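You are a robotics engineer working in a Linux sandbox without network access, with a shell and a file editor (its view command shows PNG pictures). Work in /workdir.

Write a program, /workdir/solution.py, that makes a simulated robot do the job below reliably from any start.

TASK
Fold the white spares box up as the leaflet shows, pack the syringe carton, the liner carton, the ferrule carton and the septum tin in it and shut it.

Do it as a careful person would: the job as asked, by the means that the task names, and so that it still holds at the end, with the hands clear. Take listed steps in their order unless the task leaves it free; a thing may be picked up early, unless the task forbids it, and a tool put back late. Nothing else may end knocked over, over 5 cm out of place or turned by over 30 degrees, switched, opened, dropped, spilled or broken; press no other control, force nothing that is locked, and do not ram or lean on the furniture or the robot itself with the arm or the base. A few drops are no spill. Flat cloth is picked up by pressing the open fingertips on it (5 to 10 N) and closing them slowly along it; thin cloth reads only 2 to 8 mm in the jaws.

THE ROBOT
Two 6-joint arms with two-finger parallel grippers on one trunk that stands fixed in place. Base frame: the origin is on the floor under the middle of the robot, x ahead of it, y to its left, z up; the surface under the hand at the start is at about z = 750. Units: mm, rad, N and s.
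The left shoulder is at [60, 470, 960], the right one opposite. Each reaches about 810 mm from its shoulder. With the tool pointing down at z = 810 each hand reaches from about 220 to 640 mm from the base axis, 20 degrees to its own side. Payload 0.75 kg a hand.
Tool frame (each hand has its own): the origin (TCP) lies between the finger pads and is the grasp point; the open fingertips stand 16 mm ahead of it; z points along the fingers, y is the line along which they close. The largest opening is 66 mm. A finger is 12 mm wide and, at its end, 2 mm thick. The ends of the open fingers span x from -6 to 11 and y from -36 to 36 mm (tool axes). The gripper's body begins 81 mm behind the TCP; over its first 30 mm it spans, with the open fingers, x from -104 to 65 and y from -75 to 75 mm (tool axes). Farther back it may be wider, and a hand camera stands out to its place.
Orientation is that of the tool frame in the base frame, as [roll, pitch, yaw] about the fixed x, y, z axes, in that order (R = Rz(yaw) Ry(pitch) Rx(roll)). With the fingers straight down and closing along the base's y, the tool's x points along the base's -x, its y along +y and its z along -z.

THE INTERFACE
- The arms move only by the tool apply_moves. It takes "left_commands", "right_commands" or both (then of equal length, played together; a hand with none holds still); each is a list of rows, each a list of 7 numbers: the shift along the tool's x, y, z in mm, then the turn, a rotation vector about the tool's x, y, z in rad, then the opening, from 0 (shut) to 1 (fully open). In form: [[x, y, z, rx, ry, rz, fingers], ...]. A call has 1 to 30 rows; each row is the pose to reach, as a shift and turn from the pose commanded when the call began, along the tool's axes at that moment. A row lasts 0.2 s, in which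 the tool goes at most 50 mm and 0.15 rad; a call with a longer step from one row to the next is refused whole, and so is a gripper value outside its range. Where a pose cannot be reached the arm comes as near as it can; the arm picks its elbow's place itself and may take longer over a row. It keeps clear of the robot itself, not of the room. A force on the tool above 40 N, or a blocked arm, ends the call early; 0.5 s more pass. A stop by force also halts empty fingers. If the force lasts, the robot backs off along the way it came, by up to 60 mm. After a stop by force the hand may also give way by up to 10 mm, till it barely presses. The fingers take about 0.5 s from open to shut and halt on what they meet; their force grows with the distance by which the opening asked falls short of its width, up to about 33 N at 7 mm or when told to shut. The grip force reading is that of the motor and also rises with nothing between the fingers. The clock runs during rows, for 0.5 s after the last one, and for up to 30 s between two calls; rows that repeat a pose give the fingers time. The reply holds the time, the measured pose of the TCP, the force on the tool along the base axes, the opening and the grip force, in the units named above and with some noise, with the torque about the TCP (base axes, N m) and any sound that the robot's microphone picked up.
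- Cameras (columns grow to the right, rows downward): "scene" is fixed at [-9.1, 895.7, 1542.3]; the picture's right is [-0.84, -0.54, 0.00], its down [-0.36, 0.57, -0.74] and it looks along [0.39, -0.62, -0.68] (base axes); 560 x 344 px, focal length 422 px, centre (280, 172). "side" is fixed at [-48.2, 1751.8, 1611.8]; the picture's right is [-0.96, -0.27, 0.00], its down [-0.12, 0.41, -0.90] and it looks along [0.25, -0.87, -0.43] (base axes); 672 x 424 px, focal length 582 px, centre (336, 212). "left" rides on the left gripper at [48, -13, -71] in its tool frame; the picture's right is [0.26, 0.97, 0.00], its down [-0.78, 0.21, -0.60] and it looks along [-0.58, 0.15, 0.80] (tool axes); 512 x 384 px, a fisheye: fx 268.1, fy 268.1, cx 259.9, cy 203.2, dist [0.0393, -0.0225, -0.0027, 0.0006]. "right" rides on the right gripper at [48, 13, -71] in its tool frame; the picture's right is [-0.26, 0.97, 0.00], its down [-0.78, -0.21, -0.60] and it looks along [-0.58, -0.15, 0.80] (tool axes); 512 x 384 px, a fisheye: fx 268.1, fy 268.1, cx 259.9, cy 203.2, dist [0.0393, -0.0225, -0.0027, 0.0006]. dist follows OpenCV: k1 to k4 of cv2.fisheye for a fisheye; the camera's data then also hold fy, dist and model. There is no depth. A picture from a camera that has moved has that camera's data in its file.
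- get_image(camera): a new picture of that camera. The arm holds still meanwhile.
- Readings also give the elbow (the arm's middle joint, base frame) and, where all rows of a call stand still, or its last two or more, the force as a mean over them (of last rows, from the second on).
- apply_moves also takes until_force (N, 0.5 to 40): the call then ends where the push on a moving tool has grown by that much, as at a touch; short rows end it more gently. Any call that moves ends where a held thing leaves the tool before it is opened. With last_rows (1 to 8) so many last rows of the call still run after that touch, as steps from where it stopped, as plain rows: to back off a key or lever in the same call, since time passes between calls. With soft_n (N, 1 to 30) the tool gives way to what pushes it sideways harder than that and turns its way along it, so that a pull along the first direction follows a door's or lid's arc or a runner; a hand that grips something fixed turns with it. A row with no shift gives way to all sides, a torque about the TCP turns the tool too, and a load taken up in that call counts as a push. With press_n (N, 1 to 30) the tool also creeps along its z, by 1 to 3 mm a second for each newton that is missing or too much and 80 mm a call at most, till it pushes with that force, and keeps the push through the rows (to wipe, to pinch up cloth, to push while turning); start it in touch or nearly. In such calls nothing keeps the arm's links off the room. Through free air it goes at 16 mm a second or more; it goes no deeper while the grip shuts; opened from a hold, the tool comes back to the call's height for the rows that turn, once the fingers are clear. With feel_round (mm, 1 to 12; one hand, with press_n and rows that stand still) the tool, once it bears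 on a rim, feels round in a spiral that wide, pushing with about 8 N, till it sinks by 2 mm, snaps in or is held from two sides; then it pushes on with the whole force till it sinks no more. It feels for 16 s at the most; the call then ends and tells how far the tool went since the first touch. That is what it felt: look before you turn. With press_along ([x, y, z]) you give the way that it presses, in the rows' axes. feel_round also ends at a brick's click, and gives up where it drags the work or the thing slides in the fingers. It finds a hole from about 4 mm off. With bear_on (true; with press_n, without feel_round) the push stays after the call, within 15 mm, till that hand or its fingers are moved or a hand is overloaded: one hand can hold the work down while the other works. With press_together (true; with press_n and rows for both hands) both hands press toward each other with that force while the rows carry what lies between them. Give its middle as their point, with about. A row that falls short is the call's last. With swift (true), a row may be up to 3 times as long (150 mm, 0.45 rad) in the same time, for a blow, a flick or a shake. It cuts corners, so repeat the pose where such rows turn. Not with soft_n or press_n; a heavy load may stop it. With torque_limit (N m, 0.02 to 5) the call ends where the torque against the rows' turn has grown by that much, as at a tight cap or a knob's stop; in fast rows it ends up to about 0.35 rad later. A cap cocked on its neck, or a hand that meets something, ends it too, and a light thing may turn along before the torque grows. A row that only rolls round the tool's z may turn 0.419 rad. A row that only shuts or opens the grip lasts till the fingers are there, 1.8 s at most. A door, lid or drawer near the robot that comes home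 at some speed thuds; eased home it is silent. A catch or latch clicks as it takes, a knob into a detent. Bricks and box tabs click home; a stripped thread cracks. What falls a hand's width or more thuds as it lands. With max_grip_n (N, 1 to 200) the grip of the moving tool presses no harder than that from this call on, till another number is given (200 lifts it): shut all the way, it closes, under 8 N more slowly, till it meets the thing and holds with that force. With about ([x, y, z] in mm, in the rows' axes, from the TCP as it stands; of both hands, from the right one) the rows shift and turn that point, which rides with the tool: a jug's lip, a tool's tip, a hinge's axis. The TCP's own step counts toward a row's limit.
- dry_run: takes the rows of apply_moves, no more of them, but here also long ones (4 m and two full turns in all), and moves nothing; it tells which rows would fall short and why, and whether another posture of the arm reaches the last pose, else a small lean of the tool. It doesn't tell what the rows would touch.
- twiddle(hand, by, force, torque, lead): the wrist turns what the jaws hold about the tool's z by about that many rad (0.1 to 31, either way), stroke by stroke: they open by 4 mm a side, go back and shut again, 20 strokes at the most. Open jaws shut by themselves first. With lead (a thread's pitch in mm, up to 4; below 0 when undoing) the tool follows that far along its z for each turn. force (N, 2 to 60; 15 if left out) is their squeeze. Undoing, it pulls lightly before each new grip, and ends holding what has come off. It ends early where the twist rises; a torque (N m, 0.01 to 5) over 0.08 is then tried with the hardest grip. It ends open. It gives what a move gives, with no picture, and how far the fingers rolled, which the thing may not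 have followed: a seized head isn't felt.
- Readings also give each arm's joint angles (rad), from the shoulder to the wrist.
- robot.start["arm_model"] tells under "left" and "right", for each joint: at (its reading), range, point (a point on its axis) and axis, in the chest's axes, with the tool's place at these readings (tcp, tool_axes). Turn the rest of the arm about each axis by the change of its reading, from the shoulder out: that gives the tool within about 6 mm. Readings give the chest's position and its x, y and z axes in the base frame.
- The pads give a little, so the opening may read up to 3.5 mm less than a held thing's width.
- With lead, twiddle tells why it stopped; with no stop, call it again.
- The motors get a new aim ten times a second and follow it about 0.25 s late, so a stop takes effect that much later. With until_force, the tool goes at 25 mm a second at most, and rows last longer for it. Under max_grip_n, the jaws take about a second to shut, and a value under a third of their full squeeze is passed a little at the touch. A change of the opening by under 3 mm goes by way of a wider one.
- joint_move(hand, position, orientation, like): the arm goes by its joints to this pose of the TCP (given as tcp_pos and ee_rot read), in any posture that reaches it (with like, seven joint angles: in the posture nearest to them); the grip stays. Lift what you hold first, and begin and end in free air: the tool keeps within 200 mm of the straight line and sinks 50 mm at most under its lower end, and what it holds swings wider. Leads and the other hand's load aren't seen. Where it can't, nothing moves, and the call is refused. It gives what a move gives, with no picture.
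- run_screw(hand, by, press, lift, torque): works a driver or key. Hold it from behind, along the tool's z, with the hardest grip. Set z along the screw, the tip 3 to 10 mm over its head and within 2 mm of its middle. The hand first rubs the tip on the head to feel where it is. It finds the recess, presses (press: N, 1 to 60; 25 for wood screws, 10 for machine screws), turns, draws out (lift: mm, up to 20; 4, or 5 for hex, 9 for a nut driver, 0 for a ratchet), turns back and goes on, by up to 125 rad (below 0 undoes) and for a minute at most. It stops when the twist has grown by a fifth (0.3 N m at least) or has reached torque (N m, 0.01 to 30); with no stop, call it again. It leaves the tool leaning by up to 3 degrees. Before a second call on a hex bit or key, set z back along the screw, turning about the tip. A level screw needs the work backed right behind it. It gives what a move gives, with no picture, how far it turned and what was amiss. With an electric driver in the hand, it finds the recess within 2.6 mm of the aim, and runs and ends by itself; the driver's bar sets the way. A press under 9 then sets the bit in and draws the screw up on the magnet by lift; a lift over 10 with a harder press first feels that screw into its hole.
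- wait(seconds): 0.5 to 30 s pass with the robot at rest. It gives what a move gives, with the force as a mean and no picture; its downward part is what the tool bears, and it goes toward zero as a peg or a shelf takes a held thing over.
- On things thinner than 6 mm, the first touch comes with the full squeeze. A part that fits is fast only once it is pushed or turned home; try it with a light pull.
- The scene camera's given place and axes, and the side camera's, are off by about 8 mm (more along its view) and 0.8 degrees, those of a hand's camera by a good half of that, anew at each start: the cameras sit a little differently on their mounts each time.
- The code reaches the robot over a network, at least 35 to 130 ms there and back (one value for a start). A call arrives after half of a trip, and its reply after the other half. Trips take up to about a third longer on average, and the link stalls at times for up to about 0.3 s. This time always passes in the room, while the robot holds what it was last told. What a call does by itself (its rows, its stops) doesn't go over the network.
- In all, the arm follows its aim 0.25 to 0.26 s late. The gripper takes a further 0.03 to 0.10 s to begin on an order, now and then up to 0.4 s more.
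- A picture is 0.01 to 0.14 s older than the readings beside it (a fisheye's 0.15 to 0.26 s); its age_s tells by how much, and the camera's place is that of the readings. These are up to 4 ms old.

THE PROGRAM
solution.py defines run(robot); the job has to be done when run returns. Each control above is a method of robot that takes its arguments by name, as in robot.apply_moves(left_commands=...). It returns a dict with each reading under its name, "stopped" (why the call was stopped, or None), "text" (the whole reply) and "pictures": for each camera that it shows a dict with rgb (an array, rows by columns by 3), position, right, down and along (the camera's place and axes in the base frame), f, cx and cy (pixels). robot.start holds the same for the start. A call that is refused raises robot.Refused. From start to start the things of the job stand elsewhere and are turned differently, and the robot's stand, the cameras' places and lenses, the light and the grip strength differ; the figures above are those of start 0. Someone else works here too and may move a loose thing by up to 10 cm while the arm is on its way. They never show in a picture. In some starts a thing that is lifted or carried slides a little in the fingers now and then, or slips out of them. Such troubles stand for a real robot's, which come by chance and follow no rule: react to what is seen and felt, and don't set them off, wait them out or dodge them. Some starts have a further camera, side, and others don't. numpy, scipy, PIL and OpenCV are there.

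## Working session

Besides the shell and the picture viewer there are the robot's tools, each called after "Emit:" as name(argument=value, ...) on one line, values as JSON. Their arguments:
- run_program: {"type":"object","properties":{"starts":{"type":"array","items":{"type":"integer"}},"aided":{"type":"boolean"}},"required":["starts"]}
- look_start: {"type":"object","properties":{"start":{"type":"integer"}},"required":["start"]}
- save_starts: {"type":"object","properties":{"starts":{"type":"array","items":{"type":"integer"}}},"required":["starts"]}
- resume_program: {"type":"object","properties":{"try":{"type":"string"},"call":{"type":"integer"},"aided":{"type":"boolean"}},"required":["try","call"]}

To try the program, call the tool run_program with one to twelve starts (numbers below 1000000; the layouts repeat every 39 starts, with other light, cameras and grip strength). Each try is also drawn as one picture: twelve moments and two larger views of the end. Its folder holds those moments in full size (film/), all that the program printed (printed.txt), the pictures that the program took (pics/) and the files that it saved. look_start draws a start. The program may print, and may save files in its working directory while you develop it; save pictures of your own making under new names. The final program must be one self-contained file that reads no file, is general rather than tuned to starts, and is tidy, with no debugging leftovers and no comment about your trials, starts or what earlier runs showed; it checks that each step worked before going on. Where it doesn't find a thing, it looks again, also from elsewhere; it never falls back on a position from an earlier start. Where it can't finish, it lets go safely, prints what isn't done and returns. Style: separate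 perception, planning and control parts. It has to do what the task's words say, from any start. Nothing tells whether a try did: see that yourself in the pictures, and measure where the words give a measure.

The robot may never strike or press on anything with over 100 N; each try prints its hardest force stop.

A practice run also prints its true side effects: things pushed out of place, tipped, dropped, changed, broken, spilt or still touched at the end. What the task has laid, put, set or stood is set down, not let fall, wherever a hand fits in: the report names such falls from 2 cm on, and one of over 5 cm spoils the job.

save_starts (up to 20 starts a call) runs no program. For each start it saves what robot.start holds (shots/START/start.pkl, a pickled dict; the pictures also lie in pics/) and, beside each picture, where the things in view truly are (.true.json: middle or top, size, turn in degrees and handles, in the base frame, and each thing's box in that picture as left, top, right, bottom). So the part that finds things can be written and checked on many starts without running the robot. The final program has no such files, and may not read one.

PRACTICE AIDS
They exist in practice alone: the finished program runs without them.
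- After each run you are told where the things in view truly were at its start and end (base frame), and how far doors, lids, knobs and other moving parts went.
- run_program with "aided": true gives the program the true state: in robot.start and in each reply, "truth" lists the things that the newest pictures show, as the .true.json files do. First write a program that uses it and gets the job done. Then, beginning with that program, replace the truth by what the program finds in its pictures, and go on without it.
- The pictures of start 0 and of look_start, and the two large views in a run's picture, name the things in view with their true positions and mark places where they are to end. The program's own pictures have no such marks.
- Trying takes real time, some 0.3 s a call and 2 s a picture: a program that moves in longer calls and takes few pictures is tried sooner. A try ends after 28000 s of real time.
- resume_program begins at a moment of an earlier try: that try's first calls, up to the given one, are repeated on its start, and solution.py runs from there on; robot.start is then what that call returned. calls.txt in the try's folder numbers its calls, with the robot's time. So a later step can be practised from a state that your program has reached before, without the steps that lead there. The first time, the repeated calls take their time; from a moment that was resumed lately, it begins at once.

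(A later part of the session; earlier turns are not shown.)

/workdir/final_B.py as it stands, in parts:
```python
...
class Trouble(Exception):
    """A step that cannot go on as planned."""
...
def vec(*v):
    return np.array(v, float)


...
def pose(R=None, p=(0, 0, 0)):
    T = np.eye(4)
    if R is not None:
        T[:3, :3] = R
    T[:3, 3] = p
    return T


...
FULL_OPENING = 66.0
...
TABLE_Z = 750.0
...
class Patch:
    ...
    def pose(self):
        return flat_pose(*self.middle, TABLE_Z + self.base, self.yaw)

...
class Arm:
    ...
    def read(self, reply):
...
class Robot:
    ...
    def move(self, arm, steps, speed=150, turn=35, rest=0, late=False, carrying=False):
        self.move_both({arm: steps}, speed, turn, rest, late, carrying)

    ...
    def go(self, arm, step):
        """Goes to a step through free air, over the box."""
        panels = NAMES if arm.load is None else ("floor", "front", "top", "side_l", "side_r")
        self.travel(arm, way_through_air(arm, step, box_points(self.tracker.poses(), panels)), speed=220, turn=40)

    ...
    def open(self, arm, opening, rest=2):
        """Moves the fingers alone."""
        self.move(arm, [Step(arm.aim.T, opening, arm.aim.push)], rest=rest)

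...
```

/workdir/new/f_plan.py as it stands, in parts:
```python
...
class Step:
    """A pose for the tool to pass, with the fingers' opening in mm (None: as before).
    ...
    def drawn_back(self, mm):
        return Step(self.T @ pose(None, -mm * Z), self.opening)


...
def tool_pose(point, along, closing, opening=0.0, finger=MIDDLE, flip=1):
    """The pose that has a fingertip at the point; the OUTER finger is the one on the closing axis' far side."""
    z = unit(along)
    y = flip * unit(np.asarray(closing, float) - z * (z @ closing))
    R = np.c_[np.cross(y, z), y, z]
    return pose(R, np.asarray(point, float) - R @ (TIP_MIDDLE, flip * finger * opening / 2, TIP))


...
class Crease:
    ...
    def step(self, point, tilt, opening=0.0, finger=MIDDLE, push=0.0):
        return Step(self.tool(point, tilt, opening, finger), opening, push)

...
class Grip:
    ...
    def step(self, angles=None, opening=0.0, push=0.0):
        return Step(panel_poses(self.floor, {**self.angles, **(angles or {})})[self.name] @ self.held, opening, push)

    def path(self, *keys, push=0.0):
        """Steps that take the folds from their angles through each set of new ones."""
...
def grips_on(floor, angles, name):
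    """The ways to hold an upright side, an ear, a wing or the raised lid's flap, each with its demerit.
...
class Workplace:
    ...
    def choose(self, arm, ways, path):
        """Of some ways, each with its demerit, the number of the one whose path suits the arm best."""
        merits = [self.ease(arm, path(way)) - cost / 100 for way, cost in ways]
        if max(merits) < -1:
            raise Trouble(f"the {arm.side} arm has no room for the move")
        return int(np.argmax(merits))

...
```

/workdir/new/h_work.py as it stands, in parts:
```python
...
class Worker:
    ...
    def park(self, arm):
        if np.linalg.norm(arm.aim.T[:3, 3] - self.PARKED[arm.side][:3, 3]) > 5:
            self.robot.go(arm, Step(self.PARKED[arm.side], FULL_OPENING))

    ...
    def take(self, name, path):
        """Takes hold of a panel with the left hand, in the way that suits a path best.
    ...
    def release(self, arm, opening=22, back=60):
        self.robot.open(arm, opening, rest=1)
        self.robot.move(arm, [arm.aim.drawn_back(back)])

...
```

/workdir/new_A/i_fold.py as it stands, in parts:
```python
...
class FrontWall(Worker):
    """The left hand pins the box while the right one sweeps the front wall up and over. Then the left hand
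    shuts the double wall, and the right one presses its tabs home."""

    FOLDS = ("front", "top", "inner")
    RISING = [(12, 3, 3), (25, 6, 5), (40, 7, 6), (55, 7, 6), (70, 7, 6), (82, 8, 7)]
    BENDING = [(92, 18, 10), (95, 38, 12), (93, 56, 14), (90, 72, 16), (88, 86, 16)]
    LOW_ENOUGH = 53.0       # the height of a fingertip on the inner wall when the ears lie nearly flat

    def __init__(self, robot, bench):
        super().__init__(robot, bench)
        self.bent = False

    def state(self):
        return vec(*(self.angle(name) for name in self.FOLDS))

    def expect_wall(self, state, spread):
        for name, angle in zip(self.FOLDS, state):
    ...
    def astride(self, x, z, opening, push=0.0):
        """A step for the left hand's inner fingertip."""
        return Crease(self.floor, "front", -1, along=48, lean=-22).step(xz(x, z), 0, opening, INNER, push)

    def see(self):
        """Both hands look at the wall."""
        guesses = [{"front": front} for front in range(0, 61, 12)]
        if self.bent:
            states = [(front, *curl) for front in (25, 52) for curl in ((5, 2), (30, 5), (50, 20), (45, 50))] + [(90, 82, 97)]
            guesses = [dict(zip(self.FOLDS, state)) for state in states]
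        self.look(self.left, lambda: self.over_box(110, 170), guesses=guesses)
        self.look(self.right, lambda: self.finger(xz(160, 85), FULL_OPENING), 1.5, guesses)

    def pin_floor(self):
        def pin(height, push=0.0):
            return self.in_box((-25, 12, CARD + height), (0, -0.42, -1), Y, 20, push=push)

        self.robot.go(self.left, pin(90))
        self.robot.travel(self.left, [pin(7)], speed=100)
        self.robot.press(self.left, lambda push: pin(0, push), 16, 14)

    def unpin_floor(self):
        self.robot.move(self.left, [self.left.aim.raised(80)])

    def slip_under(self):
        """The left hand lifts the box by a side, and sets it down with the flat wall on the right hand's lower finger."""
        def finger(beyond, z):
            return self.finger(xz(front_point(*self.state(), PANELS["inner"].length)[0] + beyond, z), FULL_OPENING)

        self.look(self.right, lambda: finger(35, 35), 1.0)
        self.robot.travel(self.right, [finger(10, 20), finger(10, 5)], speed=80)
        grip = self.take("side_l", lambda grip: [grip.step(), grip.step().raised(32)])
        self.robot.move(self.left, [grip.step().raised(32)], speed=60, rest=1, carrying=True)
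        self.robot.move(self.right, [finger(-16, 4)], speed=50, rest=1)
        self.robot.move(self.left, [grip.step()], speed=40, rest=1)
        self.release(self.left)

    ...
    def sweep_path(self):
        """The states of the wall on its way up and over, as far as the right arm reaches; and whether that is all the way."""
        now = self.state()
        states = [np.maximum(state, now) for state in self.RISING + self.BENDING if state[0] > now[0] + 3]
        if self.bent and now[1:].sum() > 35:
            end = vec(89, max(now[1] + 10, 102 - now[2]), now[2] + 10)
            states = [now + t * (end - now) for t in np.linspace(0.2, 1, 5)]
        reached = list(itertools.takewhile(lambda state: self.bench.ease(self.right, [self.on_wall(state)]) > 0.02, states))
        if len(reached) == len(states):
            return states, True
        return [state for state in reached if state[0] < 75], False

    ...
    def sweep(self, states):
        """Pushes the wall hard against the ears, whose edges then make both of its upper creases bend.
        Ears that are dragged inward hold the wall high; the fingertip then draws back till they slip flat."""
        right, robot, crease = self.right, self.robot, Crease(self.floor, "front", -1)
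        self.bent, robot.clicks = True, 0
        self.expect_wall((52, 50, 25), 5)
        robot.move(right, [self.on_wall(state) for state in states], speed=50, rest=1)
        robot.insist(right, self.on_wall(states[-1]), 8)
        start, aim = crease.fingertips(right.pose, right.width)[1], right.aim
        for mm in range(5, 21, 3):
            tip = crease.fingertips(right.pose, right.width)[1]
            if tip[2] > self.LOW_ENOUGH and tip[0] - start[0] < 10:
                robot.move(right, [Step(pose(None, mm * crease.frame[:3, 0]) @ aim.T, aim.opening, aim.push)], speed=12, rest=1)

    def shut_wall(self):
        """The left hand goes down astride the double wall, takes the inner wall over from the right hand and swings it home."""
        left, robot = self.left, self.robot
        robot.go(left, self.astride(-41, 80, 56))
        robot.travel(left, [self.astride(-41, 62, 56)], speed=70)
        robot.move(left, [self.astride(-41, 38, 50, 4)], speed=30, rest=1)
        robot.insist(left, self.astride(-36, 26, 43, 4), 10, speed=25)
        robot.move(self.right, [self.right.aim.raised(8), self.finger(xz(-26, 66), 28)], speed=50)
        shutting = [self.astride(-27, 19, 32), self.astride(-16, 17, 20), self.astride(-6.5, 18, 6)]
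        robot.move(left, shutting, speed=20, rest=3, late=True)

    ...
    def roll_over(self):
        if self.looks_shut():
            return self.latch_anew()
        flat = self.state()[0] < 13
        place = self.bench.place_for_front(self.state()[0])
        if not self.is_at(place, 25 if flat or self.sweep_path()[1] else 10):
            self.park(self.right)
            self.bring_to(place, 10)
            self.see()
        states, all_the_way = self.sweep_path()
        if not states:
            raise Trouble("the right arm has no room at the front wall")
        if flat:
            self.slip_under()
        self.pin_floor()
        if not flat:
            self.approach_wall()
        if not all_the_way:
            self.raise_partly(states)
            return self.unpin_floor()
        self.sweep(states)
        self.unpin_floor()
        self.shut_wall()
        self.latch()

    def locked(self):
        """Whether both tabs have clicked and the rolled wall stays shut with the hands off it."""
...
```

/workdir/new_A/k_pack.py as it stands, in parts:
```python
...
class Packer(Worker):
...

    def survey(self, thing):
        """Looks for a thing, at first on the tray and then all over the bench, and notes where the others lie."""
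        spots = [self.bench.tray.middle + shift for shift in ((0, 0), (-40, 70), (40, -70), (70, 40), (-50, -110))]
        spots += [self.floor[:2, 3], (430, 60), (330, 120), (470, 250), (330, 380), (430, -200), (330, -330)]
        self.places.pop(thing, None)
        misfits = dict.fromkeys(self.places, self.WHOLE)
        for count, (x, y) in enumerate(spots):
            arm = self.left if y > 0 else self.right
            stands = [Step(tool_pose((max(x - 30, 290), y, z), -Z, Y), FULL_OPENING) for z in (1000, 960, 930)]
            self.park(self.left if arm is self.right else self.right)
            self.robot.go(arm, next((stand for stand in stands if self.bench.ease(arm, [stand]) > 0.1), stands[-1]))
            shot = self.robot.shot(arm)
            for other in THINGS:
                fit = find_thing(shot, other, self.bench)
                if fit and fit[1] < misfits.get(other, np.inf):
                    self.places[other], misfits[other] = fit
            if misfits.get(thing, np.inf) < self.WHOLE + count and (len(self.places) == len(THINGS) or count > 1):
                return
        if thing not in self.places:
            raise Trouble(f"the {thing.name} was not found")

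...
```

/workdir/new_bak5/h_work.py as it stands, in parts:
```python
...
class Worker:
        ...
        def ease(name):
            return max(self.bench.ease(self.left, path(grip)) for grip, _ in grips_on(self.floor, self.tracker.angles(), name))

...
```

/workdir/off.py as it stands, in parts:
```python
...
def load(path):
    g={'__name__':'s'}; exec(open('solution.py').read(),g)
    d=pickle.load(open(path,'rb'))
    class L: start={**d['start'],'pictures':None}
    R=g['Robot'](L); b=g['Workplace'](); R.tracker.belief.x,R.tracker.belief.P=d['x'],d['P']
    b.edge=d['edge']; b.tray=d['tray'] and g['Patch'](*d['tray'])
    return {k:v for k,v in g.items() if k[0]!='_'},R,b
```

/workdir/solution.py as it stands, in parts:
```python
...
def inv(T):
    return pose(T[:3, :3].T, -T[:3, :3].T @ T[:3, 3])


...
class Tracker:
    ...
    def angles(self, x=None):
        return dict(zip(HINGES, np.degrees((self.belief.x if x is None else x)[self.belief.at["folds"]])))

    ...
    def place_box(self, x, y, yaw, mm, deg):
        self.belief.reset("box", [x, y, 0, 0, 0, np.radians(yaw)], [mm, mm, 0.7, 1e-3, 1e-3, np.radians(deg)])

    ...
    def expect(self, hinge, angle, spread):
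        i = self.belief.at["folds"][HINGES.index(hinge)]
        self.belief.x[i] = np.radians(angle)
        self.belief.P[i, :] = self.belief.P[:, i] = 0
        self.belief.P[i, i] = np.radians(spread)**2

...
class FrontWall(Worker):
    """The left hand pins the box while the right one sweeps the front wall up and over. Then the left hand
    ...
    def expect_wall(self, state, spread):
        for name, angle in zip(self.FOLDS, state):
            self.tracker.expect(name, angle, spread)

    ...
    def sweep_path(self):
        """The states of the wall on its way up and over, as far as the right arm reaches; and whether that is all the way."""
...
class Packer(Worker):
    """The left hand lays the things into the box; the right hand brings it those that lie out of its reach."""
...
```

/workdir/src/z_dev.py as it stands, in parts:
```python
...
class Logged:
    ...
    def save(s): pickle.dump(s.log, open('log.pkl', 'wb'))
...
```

```bash
cd /workdir; cp -r new new_B; python3 - <<'E'
import re
p='new/i_fold.py'; s=open(p).read()
s=s.replace('''        self.bent = False

    def state''','''        self.sweeps = 0

    def state''')
s=s.replace("if self.bent:\n            states = [(front","if self.sweeps:\n            states = [(front")
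s=s.replace('''        if self.bent and now[1:].sum() > 35:
            end = vec(89, max(now[1] + 10, 102 - now[2]), now[2] + 10)
            states = [now + t * (end - now) for t in np.linspace(0.2, 1, 5)]
''','''        if self.sweeps and now[1:].sum() > 35:
            end = vec(89, max(now[1] + 10, 102 - now[2]), now[2] + 10)
            curled = end + np.multiply(self.CURL_SHORT[self.sweeps % len(self.CURL_SHORT)], (-1, 0.6, 0.6))
            states = [now + t * (curled - now) for t in np.linspace(0.2, 1, 5)] + [end + 0.25 * (curled - end)]
''')
s=s.replace('''    LOW_ENOUGH = 53.0       # the height of a fingertip on the inner wall when the ears lie nearly flat
''','''    LOW_ENOUGH = 53.0       # the height of a fingertip on the inner wall when the ears lie nearly flat
    CURL_SHORT = (18, 0, 0, 12, 12)     # sweep by sweep, how far short of upright a wall that is creased already is curled in
''')
s=s.replace("        self.bent, robot.clicks = True, 0\n","        self.sweeps, robot.clicks = self.sweeps + 1, 0\n")
s=s.replace('''    def slip_under(self):''','''    def hold_side_upright(self):
        """A side that leans outward lifts its ear's tip, which the wall then drags inward. This hold prevents that."""
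        grip = self.take("side_r", lambda grip: [grip.step(), grip.step({"side_r": 92})])
        self.robot.move(self.left, [grip.step({"side_r": 92}, push=12)], speed=30, turn=15, rest=1)

    def slip_under(self):''')
s=s.replace('''        robot.move(left, [self.astride(-41, 38, 50, 4)], speed=30, rest=1)
''','''        robot.move(left, [self.astride(-41, 38, 50, 4)], speed=30, rest=1)
        if left.force[2] > 22 and left.pose[2, 3] - left.aim.T[2, 3] > 14:
            raise Trouble("the inner wall rests on the ears")
''')
s=s.replace('''        if flat:
            self.slip_under()
        self.pin_floor()
        if not flat:''','''        if flat:
            self.slip_under()
        by_the_side = all_the_way and not flat and self.sweeps in (2, 4, 6, 7, 9)
        if by_the_side:
            self.hold_side_upright()
        else:
            self.pin_floor()
        if not flat:''')
s=s.replace('''        self.sweep(states)
        self.unpin_floor()
''','''        self.sweep(states)
        if by_the_side:
            self.release(self.left)
        else:
            self.unpin_floor()
''')
s=s.replace("self.sweeps in (2, 4, 6, 7, 9)","self.sweeps > 0 and self.sweeps % 2 == 0")
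open(p,'w').write(s)
p='new/k_pack.py'; s=open(p).read()
s=s.replace('''            arm = self.left if y > 0 else self.right
            stands = [Step(tool_pose((max(x - 30, 290), y, z), -Z, Y), FULL_OPENING) for z in (1000, 960, 930)]
            self.park(self.left if arm is self.right else self.right)
            self.robot.go(arm, next((stand for stand in stands if self.bench.ease(arm, [stand]) > 0.1), stands[-1]))
''','''            arm, stand = next(self.stands_over(x, y), (None, None))
            if arm is None:
                continue
            self.park(self.left if arm is self.right else self.right)
            self.robot.go(arm, stand)
''')
s=s.replace('''    def survey(self, thing):''','''    def stands_over(self, x, y):
        """Arms and steps within their reach that give a view of a spot: from straight above, or else from nearer by."""
        for lean in (0, 0.15, 0.3, 0.45):
            for arm in (self.left, self.right) if y > 0 else (self.right, self.left):
                spot = vec(max(x - 30, 290), y, TABLE_Z)
                outward = (spot - arm.chain.shoulder) * (1, 1, 0)
                along = lean * outward / np.linalg.norm(outward) - Z
                for height in (250, 210, 180):
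                    stand = Step(tool_pose(spot - height * along, along, Y), FULL_OPENING)
                    if self.bench.ease(arm, [stand]) > 0.1:
                        yield arm, stand

    def survey(self, thing):''')
open(p,'w').write(s)
E
grep -n "bent" new/*.py; grep -n "def release" -A10 new/h_work.py; sed -n 95,109p new/h_work.py; grep -n "def tool_pose" -A12 new/*.py; grep -n "^TABLE_Z\|^THINGS" -A6 new/*.py | head -30; cat off.py; grep -n "class Closer" -A95 new/j_lid.py
```

```text
new/g_arm.py:54:        """The joints for a pose, with the wrist bent the usual way if its limits allow; None out of reach."""
new/j_lid.py:91:            bent, resting = {"back": back - 15, "flap": 100}, {"back": back, "flap": 55}
new/j_lid.py:92:            grip = self.take("flap", lambda grip: [grip.step()] + grip.path(bent))
new/j_lid.py:93:            self.robot.move(self.left, grip.path(bent), rest=1)
new/j_lid.py:95:            self.robot.move(self.left, Grip(grip.floor, {**grip.angles, **bent}, "flap", grip.held).path(resting))
106:    def release(self, arm, opening=22, back=60):
107-        self.robot.open(arm, opening, rest=1)
108-        self.robot.move(arm, [arm.aim.drawn_back(back)])
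109-
110-    def is_at(self, place, mm=12):
111-        return np.linalg.norm(self.floor[:2, 3] - place[:2]) < mm and abs(yaw_of(self.floor) - place[2]) < mm / 2
112-
113-    def drag(self, place):
114-        """Shifts the box to a place with the fingertips pressed on its floor."""
115-        arm, robot = self.left, self.robot
116-        self.look(arm, lambda: self.in_box((0, 0, 90), -Z, Y))
        way = self.bench.choose(self.left, grips(), lambda grip: [stand(grip)] + path(grip))
        doubts = {name: np.arange(0, 101, 10)} if self.missed == name else {}
        self.look(self.left, lambda: stand(grips()[way][0]), **doubts)
        grip = grips()[way][0]
        self.robot.travel(self.left, [grip.step(opening=26).drawn_back(mm) for mm in (35, 0)], speed=80)
        self.robot.open(self.left, 0)
        self.missed = None if 0.7 < self.left.width < 5 else name
        if self.missed:
            raise Trouble(f"no hold on {name}")
        return grip

    def release(self, arm, opening=22, back=60):
        self.robot.open(arm, opening, rest=1)
        self.robot.move(arm, [arm.aim.drawn_back(back)])

new/f_plan.py:36:def tool_pose(point, along, closing, opening=0.0, finger=MIDDLE, flip=1):
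new/f_plan.py-37-    """The pose that has a fingertip at the point; the OUTER finger is the one on the closing axis' far side."""
new/f_plan.py-38-    z = unit(along)
new/f_plan.py-39-    y = flip * unit(np.asarray(closing, float) - z * (z @ closing))
new/f_plan.py-40-    R = np.c_[np.cross(y, z), y, z]
new/f_plan.py-41-    return pose(R, np.asarray(point, float) - R @ (TIP_MIDDLE, flip * finger * opening / 2, TIP))
new/f_plan.py-42-
new/f_plan.py-43-
new/f_plan.py-44-def spring_back(held):
new/f_plan.py-45-    """The angle at which a crease comes to rest after it was held at an angle."""
new/f_plan.py-46-    return 0.62 * max(held - 11.0, 0.0)
new/f_plan.py-47-
new/f_plan.py-48-
new/c_model.py:7:TABLE_Z = 750.0
new/c_model.py-8-CARD = 2.9          # thickness of the card
new/c_model.py-9-
new/c_model.py-10-
new/c_model.py-11-class Panel:
new/c_model.py-12-    def __init__(self, parent, outline, hinge=None, outward=None):
new/c_model.py-13-        """The outline is convex; the hinge is a point of the crease, outward leads away from it."""
--
new/c_model.py:88:THINGS = [Thing("syringe carton", (135, 30, 20), (132, 188), 0.075, (0, -36)),
new/c_model.py-89-          Thing("liner carton", (92, 36, 18), (208, 240), 0.21, (-30, 8)),
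new/c_model.py-90-          Thing("ferrule carton", (50, 36, 18), (36, 60), 0.24, (2, 53)),
new/c_model.py-91-          Thing("septum tin", (44, 44, 20), (-18, 16), 0.22, (51, 14), is_round=True)]
import sys,pickle,time,json,numpy as np
def load(path):
    g={'__name__':'s'}; exec(open('solution.py').read(),g)
    d=pickle.load(open(path,'rb'))
    class L: start={**d['start'],'pictures':None}
    R=g['Robot'](L); b=g['Workplace'](); R.tracker.belief.x,R.tracker.belief.P=d['x'],d['P']
    b.edge=d['edge']; b.tray=d['tray'] and g['Patch'](*d['tray'])
    return {k:v for k,v in g.items() if k[0]!='_'},R,b
109:class Closer(Lid):
110-    """The left hand pushes the back up and the lid over from behind; the right hand backs the box,
111-    tucks the flap in behind the front wall and presses the lid down."""
112-
113-    FOLDS = ("back", "lid", "flap")
114-    OPEN = [(60, 20, 55), (48, 14, 50), (75, 40, 55), (85, 55, 60)]
115-    DOWN = [(89, 92, 88), (89, 80, 98), (89, 68, 108), (89, 88, 58)]
116-
117-    def __init__(self, robot, bench):
118-        super().__init__(robot, bench)
119-        self.wing_caught = False
120-
121-    def plan(self):
122-        return Closing(self.floor, self.tracker.angles())
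123-
124-    def tip_lid(self, plan):
125-        left, right, robot, steps = self.left, self.right, self.robot, plan.pushing_up()
126-        robot.go(right, plan.in_front(-110, 100, 45))
127-        robot.travel(right, [plan.in_front(-100, 42, 45)], speed=80)
128-        robot.travel(right, [plan.in_front(-86.5, 42, 45)], speed=40)
129-        robot.go(left, steps[0])
130-        robot.move(left, steps[1:-2], speed=65, rest=1)
131-        robot.move(left, steps[-2:], speed=40, turn=15, rest=1)
132-        self.wing_caught = np.linalg.norm(left.pose[:3, 3] - left.aim.T[:3, 3]) > 14
133-        if self.wing_caught:
134-            robot.move(left, steps[::-1], speed=65, turn=25)
135-        robot.move(right, [plan.in_front(-128, 55), plan.in_front(-135, 150)], speed=90, rest=1)
136-
137-    def tuck_flap(self, plan):
138-        left, right, robot = self.left, self.right, self.robot
139-        robot.travel(right, [plan.in_front(-88, 158), plan.on_flap(64, self.angle("flap"), 8)], speed=60)
140-        robot.move(right, [plan.on_flap(64, 70), plan.in_front(-75, 86), plan.in_front(-62, 82)], speed=25, rest=1)
141-        for y, z, tilt in ((-61, 72, 33), (-62, 63, 27)):
142-            robot.move_both({right: [plan.in_front(y, z)], left: [plan.behind(84, 35, tilt)]}, speed=15, turn=10, rest=1)
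143-        if left.pose[2, 3] - left.aim.T[2, 3] > 8:
144-            robot.move(right, [plan.in_front(-128, 70)], speed=40)
145-            raise Trouble("the lid does not come down")
146-        robot.move(right, [plan.in_front(-85, 68), plan.in_front(-100, 100)], speed=40)
147-        robot.move(left, [plan.behind(84, 35, 20), plan.behind(83, 35, 17)], speed=40, turn=15, rest=1)
148-        robot.move(right, [plan.in_front(-66, 80)], speed=60)
149-        robot.move(right, [plan.in_front(-66, 56, push=9)], speed=25, rest=2)
150-        robot.move(left, [plan.behind(83, 35, 25), plan.behind(100, 40, 35), plan.behind(110, 140, 35)], speed=50, turn=20)
151-        robot.move(right, [plan.in_front(-66, 68), plan.in_front(-110, 130)], speed=40)
152-
153-    def press_down(self):
154-        """Finishes a lid whose flap is in, but not all the way."""
155-        self.robot.go(self.left, self.in_box((0, -45, 130), -Z, X))
156-        self.robot.move(self.left, [self.in_box((0, -55, 56), -Z, X, push=9)], speed=30, rest=2)
157-        self.robot.move(self.left, [self.in_box((0, -55, 130), -Z, X)], speed=60)
158-
159-    def close(self):
160-        if self.angle("back") + self.angle("lid") > 150:
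161-            return self.press_down()
162-        if self.wing_caught:
163-            self.fold_wings_and_flap()
164-        self.look(self.left, lambda: self.in_box((0, -20, 215), -Z, Y))
165-        plan = self.plan()
166-        if min(self.bench.ease(self.right, [plan.in_front(-62, 56)]), self.bench.ease(self.left, plan.pushing_up())) < 0.2:
167-            self.bring_to(self.bench.place_for_closing())
168-            plan = self.plan()
169-        self.tip_lid(plan)
170-        if not self.wing_caught:
171-            self.tuck_flap(plan)
172-
173-    def things_show(self):
174-        """The green carton does not count, for the lid has a green label."""
175-        self.robot.go(self.left, self.in_box((0, -40, 230), (-0.2, 0, -1), Y))
176-        shot = self.robot.shot(self.left)
177-        fits = [find_thing(shot, thing, self.bench) for thing in THINGS[1:]]
178-        return any(fit and np.linalg.norm(fit[0].middle - self.floor[:2, 3]) < 140 for fit in fits)
179-
180-    def is_shut(self):
181-        """Whether the lid stays down with the hands off it. From a front corner the walls show as well as the lid."""
182-        self.park(self.right)
183-        is_open = self.things_show()
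184-        guesses = [dict(zip(self.FOLDS, state)) for state in (self.OPEN if is_open else self.DOWN)]
185-        for name, angle in guesses[0].items():
186-            self.tracker.expect(name, angle, 4)
187-        point, along = ((0, -20, 215), -Z) if is_open else ((-105, -130, 140), (0.1, 0.45, -1))
188-        self.look(self.left, lambda: self.in_box(point, along, Y), 8.0, guesses)
189-        return not is_open and self.angle("back") + self.angle("lid") > 174
190-
191-    def shut(self):
192-        self.until(self.is_shut, self.close, 4, "shut the lid", act_first=True)
```

```bash
cd /workdir; python3 -c "
from PIL import Image, ImageDraw
import glob,os
f=sorted(glob.glob('runs/101_start1162/pics/*.png'))[-12:]
o=Image.new('RGB',(1536,1152))
f=f[-12:]
o=Image.new('RGB',(384*4,288*3))
for k,n in enumerate(f):
    i=Image.open(n).resize((384,288)); ImageDraw.Draw(i).text((4,4),os.path.basename(n),fill='yellow'); o.paste(i,(384*(k%4),288*(k//4)))
o.save('/tmp/y.png')"
```

```text
(no output)
```

View /tmp/y.png

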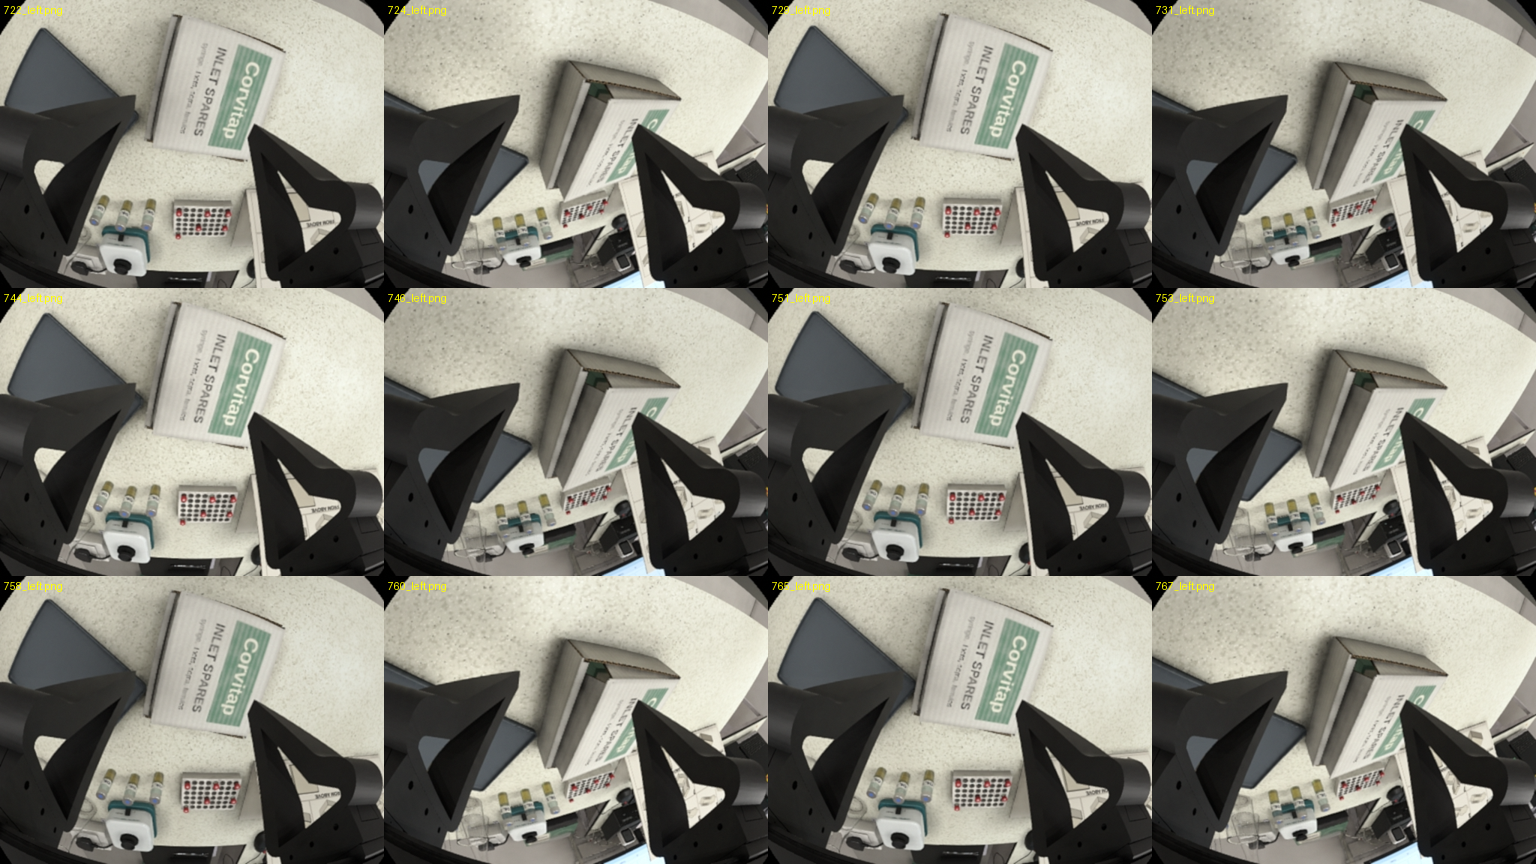

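```bash
cd /workdir; python3 -c "
from PIL import Image, ImageDraw
import glob,os
f=sorted(glob.glob('runs/101_start1162/pics/*.png'))
f=[n for n in f if int(os.path.basename(n)[:3])<722][-24:]
o=Image.new('RGB',(320*6,240*4))
for k,n in enumerate(f):
    i=Image.open(n).resize((320,240)); ImageDraw.Draw(i).text((4,4),os.path.basename(n),fill='yellow'); o.paste(i,(320*(k%6),240*(k//6)))
o.save('/tmp/y.png')"
cat new/[a-y]_*.py > solution.py; cat > /tmp/t.py <<'E'
import sys; sys.path.insert(0,'.')
from off import *
for st in ('runs/094_start331/state_tray.pkl','runs/096_start348/state_tray.pkl'):
    g,R,b=load(st); globals().update(g)
    P=Packer(R,b)
    for xy in ((459,-20),(495,-48),(540,-90),(430,60),(330,120),(470,250),(330,380),(430,-200),(330,-330),(530,10)):
        t=time.time(); a,s=next(P.stands_over(*xy),(None,None)); print(xy,a and a.side,s and s.T[:3,3].round(),s and s.T[:3,2].round(2),round(time.time()-t,2))
    F=FrontWall(R,b)
    for pl in ((362,235,-10),(388,235,-10),(392,224,-18),(400,245,-8)):
        R.tracker.place_box(*pl,1,1)
        for n in ('side_l','side_r'): R.tracker.expect(n,83,2)
        for n in ('ear_lf','ear_rf','ear_lb','ear_rb'): R.tracker.expect(n,90,2)
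        F.expect_wall((50,38,50),2)
        out=[]
        for k in range(1,6):
            F.sweeps=k; s,ok=F.sweep_path(); out.append((ok,[x.round().tolist() for x in s[-2:]]))
        print(pl,out)
        path=lambda grip:[grip.step(opening=40).drawn_back(60),grip.step(),grip.step({'side_r':92})]
        gs=grips_on(F.floor,R.tracker.angles(),'side_r'); k=b.choose(R.left,gs,path); T=inv(F.floor)@gs[k][0].step().T
        print('  side ease',round(b.ease(R.left,path(gs[k][0])),2),T[:3,3].round(),T[:3,2].round(2),T[:3,0].round(2))
E
python3 /tmp/t.py; grep -n "def grips_on" -A26 new/f_plan.py
```

```text
(459, -20) right [ 406.  -51. 1016.] [ 0.09  0.11 -0.99] 0.0
(495, -48) right [ 440.  -77. 1016.] [ 0.1   0.11 -0.99] 0.0
(540, -90) right [ 482. -116. 1016.] [ 0.11  0.1  -0.99] 0.0
(430, 60) left [ 403.   60. 1016.] [ 0. -0. -1.] 0.0
(330, 120) left [ 303.  120. 1016.] [ 0. -0. -1.] 0.0
(470, 250) left [ 443.  250. 1016.] [ 0. -0. -1.] 0.0
(330, 380) left [ 303.  380. 1016.] [ 0. -0. -1.] 0.0
(430, -200) right [ 403. -200. 1016.] [ 0.  0. -1.] 0.0
(330, -330) right [ 303. -330. 1016.] [ 0.  0. -1.] 0.0
(530, 10) left [ 448.   68. 1016.] [ 0.2  -0.21 -0.96] 0.0
(362, 235, -10) [(True, [[89.0, 52.0, 60.0], [89.0, 52.0, 60.0]]), (True, [[89.0, 52.0, 60.0], [89.0, 52.0, 60.0]]), (True, [[77.0, 59.0, 67.0], [86.0, 54.0, 62.0]]), (True, [[77.0, 59.0, 67.0], [86.0, 54.0, 62.0]]), (True, [[71.0, 63.0, 71.0], [84.0, 55.0, 63.0]])]
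  side ease 1.0 [95.  3. 56.] [-0.07 -0.   -1.  ] [-0. -1.  0.]
(388, 235, -10) [(True, [[89.0, 52.0, 60.0], [89.0, 52.0, 60.0]]), (True, [[89.0, 52.0, 60.0], [89.0, 52.0, 60.0]]), (True, [[77.0, 59.0, 67.0], [86.0, 54.0, 62.0]]), (True, [[77.0, 59.0, 67.0], [86.0, 54.0, 62.0]]), (True, [[71.0, 63.0, 71.0], [84.0, 55.0, 63.0]])]
  side ease 1.0 [95.  3. 56.] [-0.07 -0.   -1.  ] [-0. -1.  0.]
(392, 224, -18) [(True, [[89.0, 52.0, 60.0], [89.0, 52.0, 60.0]]), (True, [[89.0, 52.0, 60.0], [89.0, 52.0, 60.0]]), (True, [[77.0, 59.0, 67.0], [86.0, 54.0, 62.0]]), (True, [[77.0, 59.0, 67.0], [86.0, 54.0, 62.0]]), (True, [[71.0, 63.0, 71.0], [84.0, 55.0, 63.0]])]
  side ease 1.0 [95.  3. 56.] [-0.07 -0.   -1.  ] [ 0. -1.  0.]
(400, 245, -8) [(False, [[66.0, 44.0, 54.0], [73.0, 46.0, 56.0]]), (False, [[66.0, 44.0, 54.0], [73.0, 46.0, 56.0]]), (True, [[77.0, 59.0, 67.0], [86.0, 54.0, 62.0]]), (True, [[77.0, 59.0, 67.0], [86.0, 54.0, 62.0]]), (True, [[71.0, 63.0, 71.0], [84.0, 55.0, 63.0]])]
  side ease 1.0 [95.  3. 56.] [-0.07  0.   -1.  ] [ 0. -1.  0.]
(459, -20) right [ 406.  -51. 1016.] [ 0.09  0.11 -0.99] 0.0
(495, -48) right [ 440.  -77. 1016.] [ 0.1   0.11 -0.99] 0.0
(540, -90) right [ 482. -116. 1016.] [ 0.11  0.1  -0.99] 0.0
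(430, 60) left [ 403.   60. 1016.] [ 0. -0. -1.] 0.0
(330, 120) left [ 303.  120. 1016.] [ 0. -0. -1.] 0.0
(470, 250) left [ 443.  250. 1016.] [ 0. -0. -1.] 0.0
(330, 380) left [ 303.  380. 1016.] [ 0. -0. -1.] 0.0
(430, -200) right [ 403. -200. 1016.] [ 0.  0. -1.] 0.0
(330, -330) right [ 303. -330. 1016.] [ 0.  0. -1.] 0.0
(530, 10) left [ 448.   68. 1016.] [ 0.2  -0.21 -0.96] 0.0
(362, 235, -10) [(True, [[89.0, 52.0, 60.0], [89.0, 52.0, 60.0]]), (True, [[89.0, 52.0, 60.0], [89.0, 52.0, 60.0]]), (True, [[77.0, 59.0, 67.0], [86.0, 54.0, 62.0]]), (True, [[77.0, 59.0, 67.0], [86.0, 54.0, 62.0]]), (True, [[71.0, 63.0, 71.0], [84.0, 55.0, 63.0]])]
  side ease 1.0 [95.  3. 56.] [-0.07 -0.   -1.  ] [-0. -1.  0.]
(388, 235, -10) [(True, [[89.0, 52.0, 60.0], [89.0, 52.0, 60.0]]), (True, [[89.0, 52.0, 60.0], [89.0, 52.0, 60.0]]), (True, [[77.0, 59.0, 67.0], [86.0, 54.0, 62.0]]), (True, [[77.0, 59.0, 67.0], [86.0, 54.0, 62.0]]), (True, [[71.0, 63.0, 71.0], [84.0, 55.0, 63.0]])]
  side ease 1.0 [95.  3. 56.] [-0.07 -0.   -1.  ] [-0. -1.  0.]
(392, 224, -18) [(True, [[89.0, 52.0, 60.0], [89.0, 52.0, 60.0]]), (True, [[89.0, 52.0, 60.0], [89.0, 52.0, 60.0]]), (True, [[77.0, 59.0, 67.0], [86.0, 54.0, 62.0]]), (True, [[77.0, 59.0, 67.0], [86.0, 54.0, 62.0]]), (True, [[71.0, 63.0, 71.0], [84.0, 55.0, 63.0]])]
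  side ease 1.0 [95.  3. 56.] [-0.07 -0.   -1.  ] [ 0. -1.  0.]
(400, 245, -8) [(False, [[66.0, 44.0, 54.0], [73.0, 46.0, 56.0]]), (False, [[66.0, 44.0, 54.0], [73.0, 46.0, 56.0]]), (True, [[77.0, 59.0, 67.0], [86.0, 54.0, 62.0]]), (True, [[77.0, 59.0, 67.0], [86.0, 54.0, 62.0]]), (True, [[71.0, 63.0, 71.0], [84.0, 55.0, 63.0]])]
  side ease 1.0 [95.  3. 56.] [-0.07  0.   -1.  ] [ 0. -1.  0.]
103:def grips_on(floor, angles, name):
104-    """The ways to hold an upright side, an ear, a wing or the raised lid's flap, each with its demerit.
105-    A side that is pulled outward stays so; the hand therefore holds it a little more upright than it stands."""
106-    angles = {**angles, **{side: min(angles[side] + 4, 86) for side in SIDES if angles[side] < 86}}
107-    panel = PANELS[name]
108-    s = np.sign(panel.hinge[0])
109-    if name.startswith("side"):
110-        ways = [((s * 130, 0), (-s * cos(lean), sin(lean)), abs(lean)) for lean in (0, -15, 15)]
111-    elif name.startswith("ear"):
112-        ways = [((s * 128.5, panel.hinge[1] + 39 * panel.outward[1]), (-s, 0), 0)]
113-    elif name.startswith("wing"):
114-        ways = [((s * 125.5, 256), (-s * sin(lean), -cos(lean)), abs(lean - 20)) for lean in (0, 10, 20, 30)]
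115-    else:
116-        ways = [((0, 319), (sin(lean), -cos(lean)), abs(lean)) for lean in (0, -15, 15)]
117-    return [(Grip.at(floor, angles, name, point, along, flip), cost) for point, along, cost in ways for flip in (1, -1)]
118-
119-
120-def front_point(front, top, inner, r, outside=0.0):
121-    """A point of the inner wall, r from its hinge, in the plane across the front wall's crease."""
122-    return (Crease.on_flap(front, PANELS["front"].length) + Crease.on_flap(front + top, PANELS["top"].length)
123-            + Crease.on_flap(front + top + inner, r, outside))
124-
125-
126-def hand_points(opening):
127-    """Points on the fingers and on the front of the gripper's body, in the tool's frame."""
128-    fingers = [(x, s * (opening / 2 + y), TIP - back) for s in (-1, 1)
129-               for x, y, back in ((TIP_MIDDLE, 1, 0), (0, 8, 20), (0, 12, 45), (0, 12, 70))]
```

View /tmp/y.png

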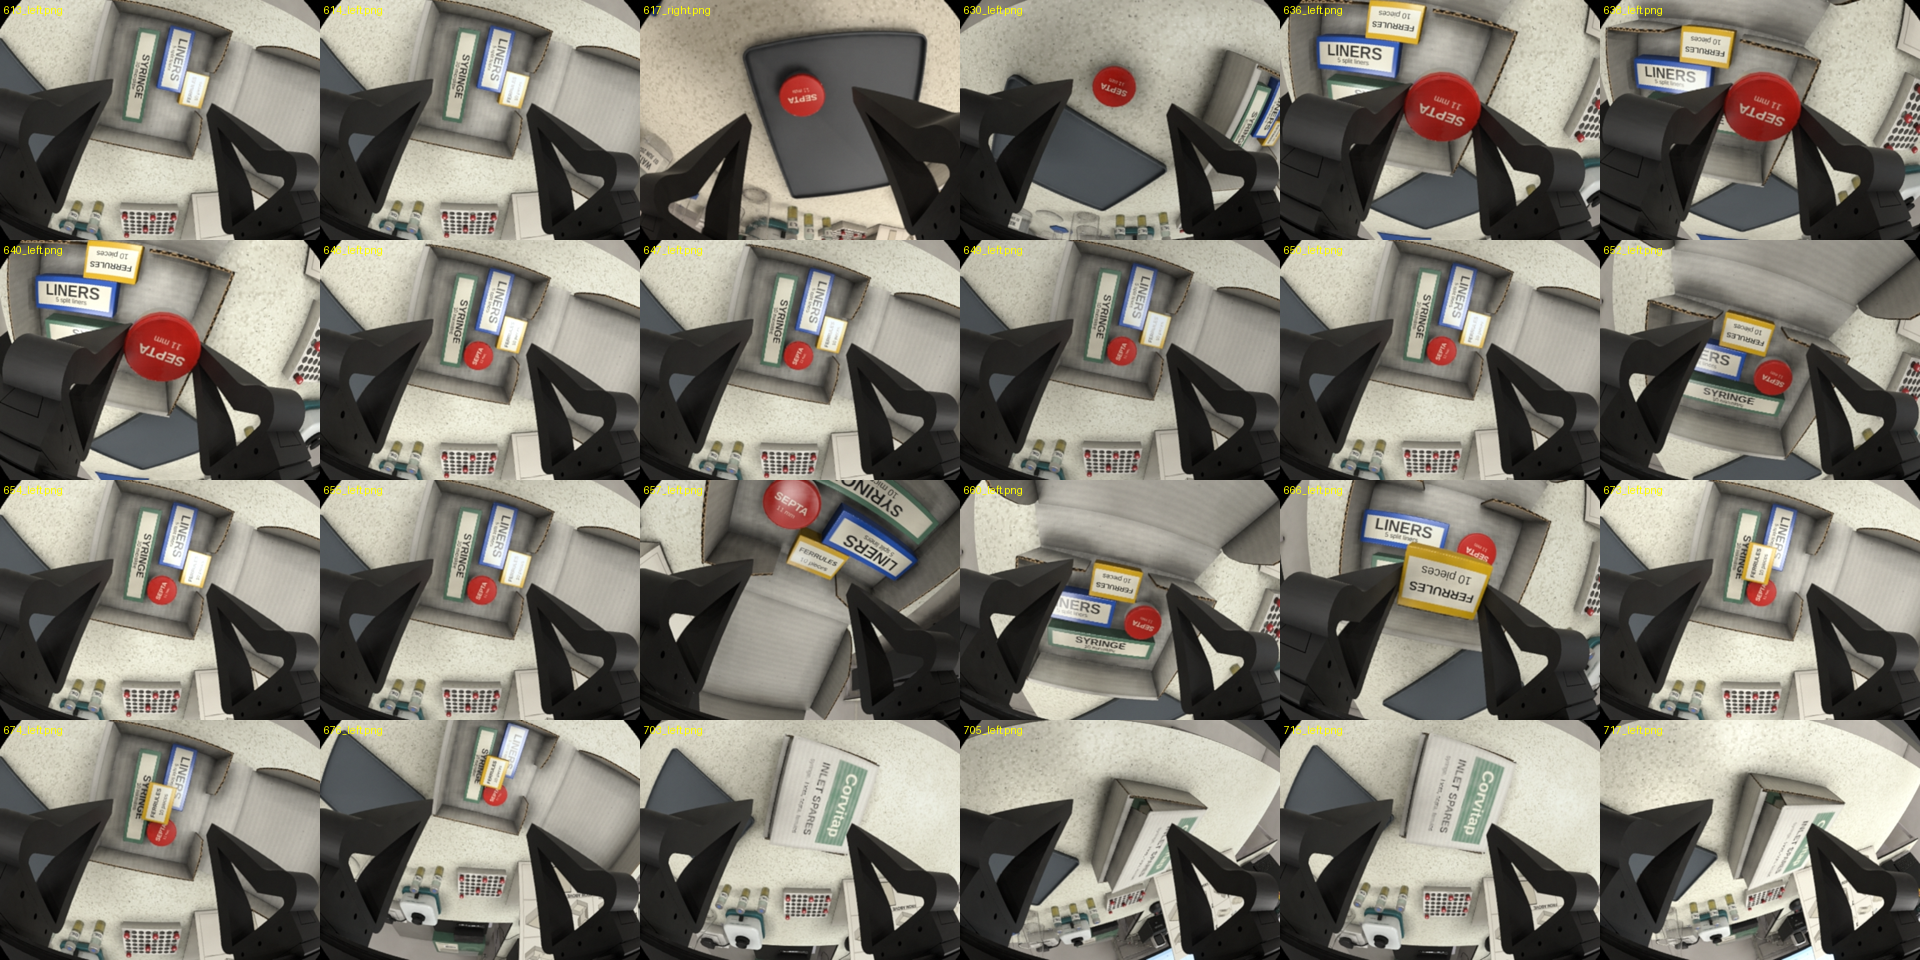

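```bash
cd /workdir; cat new/[a-y]_*.py > solution.py; python3 -m py_compile solution.py && cp solution.py final_C.py; python3 -m pyflakes solution.py 2>/dev/null | head; diff final_B.py solution.py; grep -h "STATE shut" runs/09[56]*/more.txt | tail -4; for s in 1576 1577 1579 1596 1591 1602 1604 1610 1612 1621 1633 1637; do ls -d runs/*start$s 2>/dev/null; done
```

```text
1946a1947
>     CURL_SHORT = (18, 0, 0, 12, 12)     # sweep by sweep, how far short of upright a wall that is creased already is curled in
1950c1951
<         self.bent = False
---
>         self.sweeps = 0
1978c1979
<         if self.bent:
---
>         if self.sweeps:
1994a1996,2000
>     def hold_side_upright(self):
>         """A side that leans outward lifts its ear's tip, which the wall then drags inward. This hold prevents that."""
>         grip = self.take("side_r", lambda grip: [grip.step(), grip.step({"side_r": 92})])
>         self.robot.move(self.left, [grip.step({"side_r": 92}, push=12)], speed=30, turn=15, rest=1)
> 
2017c2023
<         if self.bent and now[1:].sum() > 35:
---
>         if self.sweeps and now[1:].sum() > 35:
2019c2025,2026
<             states = [now + t * (end - now) for t in np.linspace(0.2, 1, 5)]
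---
>             curled = end + np.multiply(self.CURL_SHORT[self.sweeps % len(self.CURL_SHORT)], (-1, 0.6, 0.6))
>             states = [now + t * (curled - now) for t in np.linspace(0.2, 1, 5)] + [end + 0.25 * (curled - end)]
2037c2044
<         self.bent, robot.clicks = True, 0
---
>         self.sweeps, robot.clicks = self.sweeps + 1, 0
2052a2060,2061
>         if left.force[2] > 22 and left.pose[2, 3] - left.aim.T[2, 3] > 14:
>             raise Trouble("the inner wall rests on the ears")
2124c2133,2137
<         self.pin_floor()
---
>         by_the_side = all_the_way and not flat and self.sweeps > 0 and self.sweeps % 2 == 0
>         if by_the_side:
>             self.hold_side_upright()
>         else:
>             self.pin_floor()
2131c2144,2147
<         self.unpin_floor()
---
>         if by_the_side:
>             self.release(self.left)
>         else:
>             self.unpin_floor()
2355a2372,2383
>     def stands_over(self, x, y):
>         """Arms and steps within their reach that give a view of a spot: from straight above, or else from nearer by."""
>         for lean in (0, 0.15, 0.3, 0.45):
>             for arm in (self.left, self.right) if y > 0 else (self.right, self.left):
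>                 spot = vec(max(x - 30, 290), y, TABLE_Z)
>                 outward = (spot - arm.chain.shoulder) * (1, 1, 0)
>                 along = lean * outward / np.linalg.norm(outward) - Z
>                 for height in (250, 210, 180):
>                     stand = Step(tool_pose(spot - height * along, along, Y), FULL_OPENING)
>                     if self.bench.ease(arm, [stand]) > 0.1:
>                         yield arm, stand
> 
2363,2364c2391,2393
<             arm = self.left if y > 0 else self.right
<             stands = [Step(tool_pose((max(x - 30, 290), y, z), -Z, Y), FULL_OPENING) for z in (1000, 960, 930)]
---
>             arm, stand = next(self.stands_over(x, y), (None, None))
>             if arm is None:
>                 continue
2366c2395
<             self.robot.go(arm, next((stand for stand in stands if self.bench.ease(arm, [stand]) > 0.1), stands[-1]))
---
>             self.robot.go(arm, stand)
STATE shut call 533 1158s cpu 121 real 1987
STATE shut call 549 1214s cpu 142 real 1928
STATE shut call 617 1319s cpu 104 real 2002
STATE shut call 536 1142s cpu 101 real 1999
```

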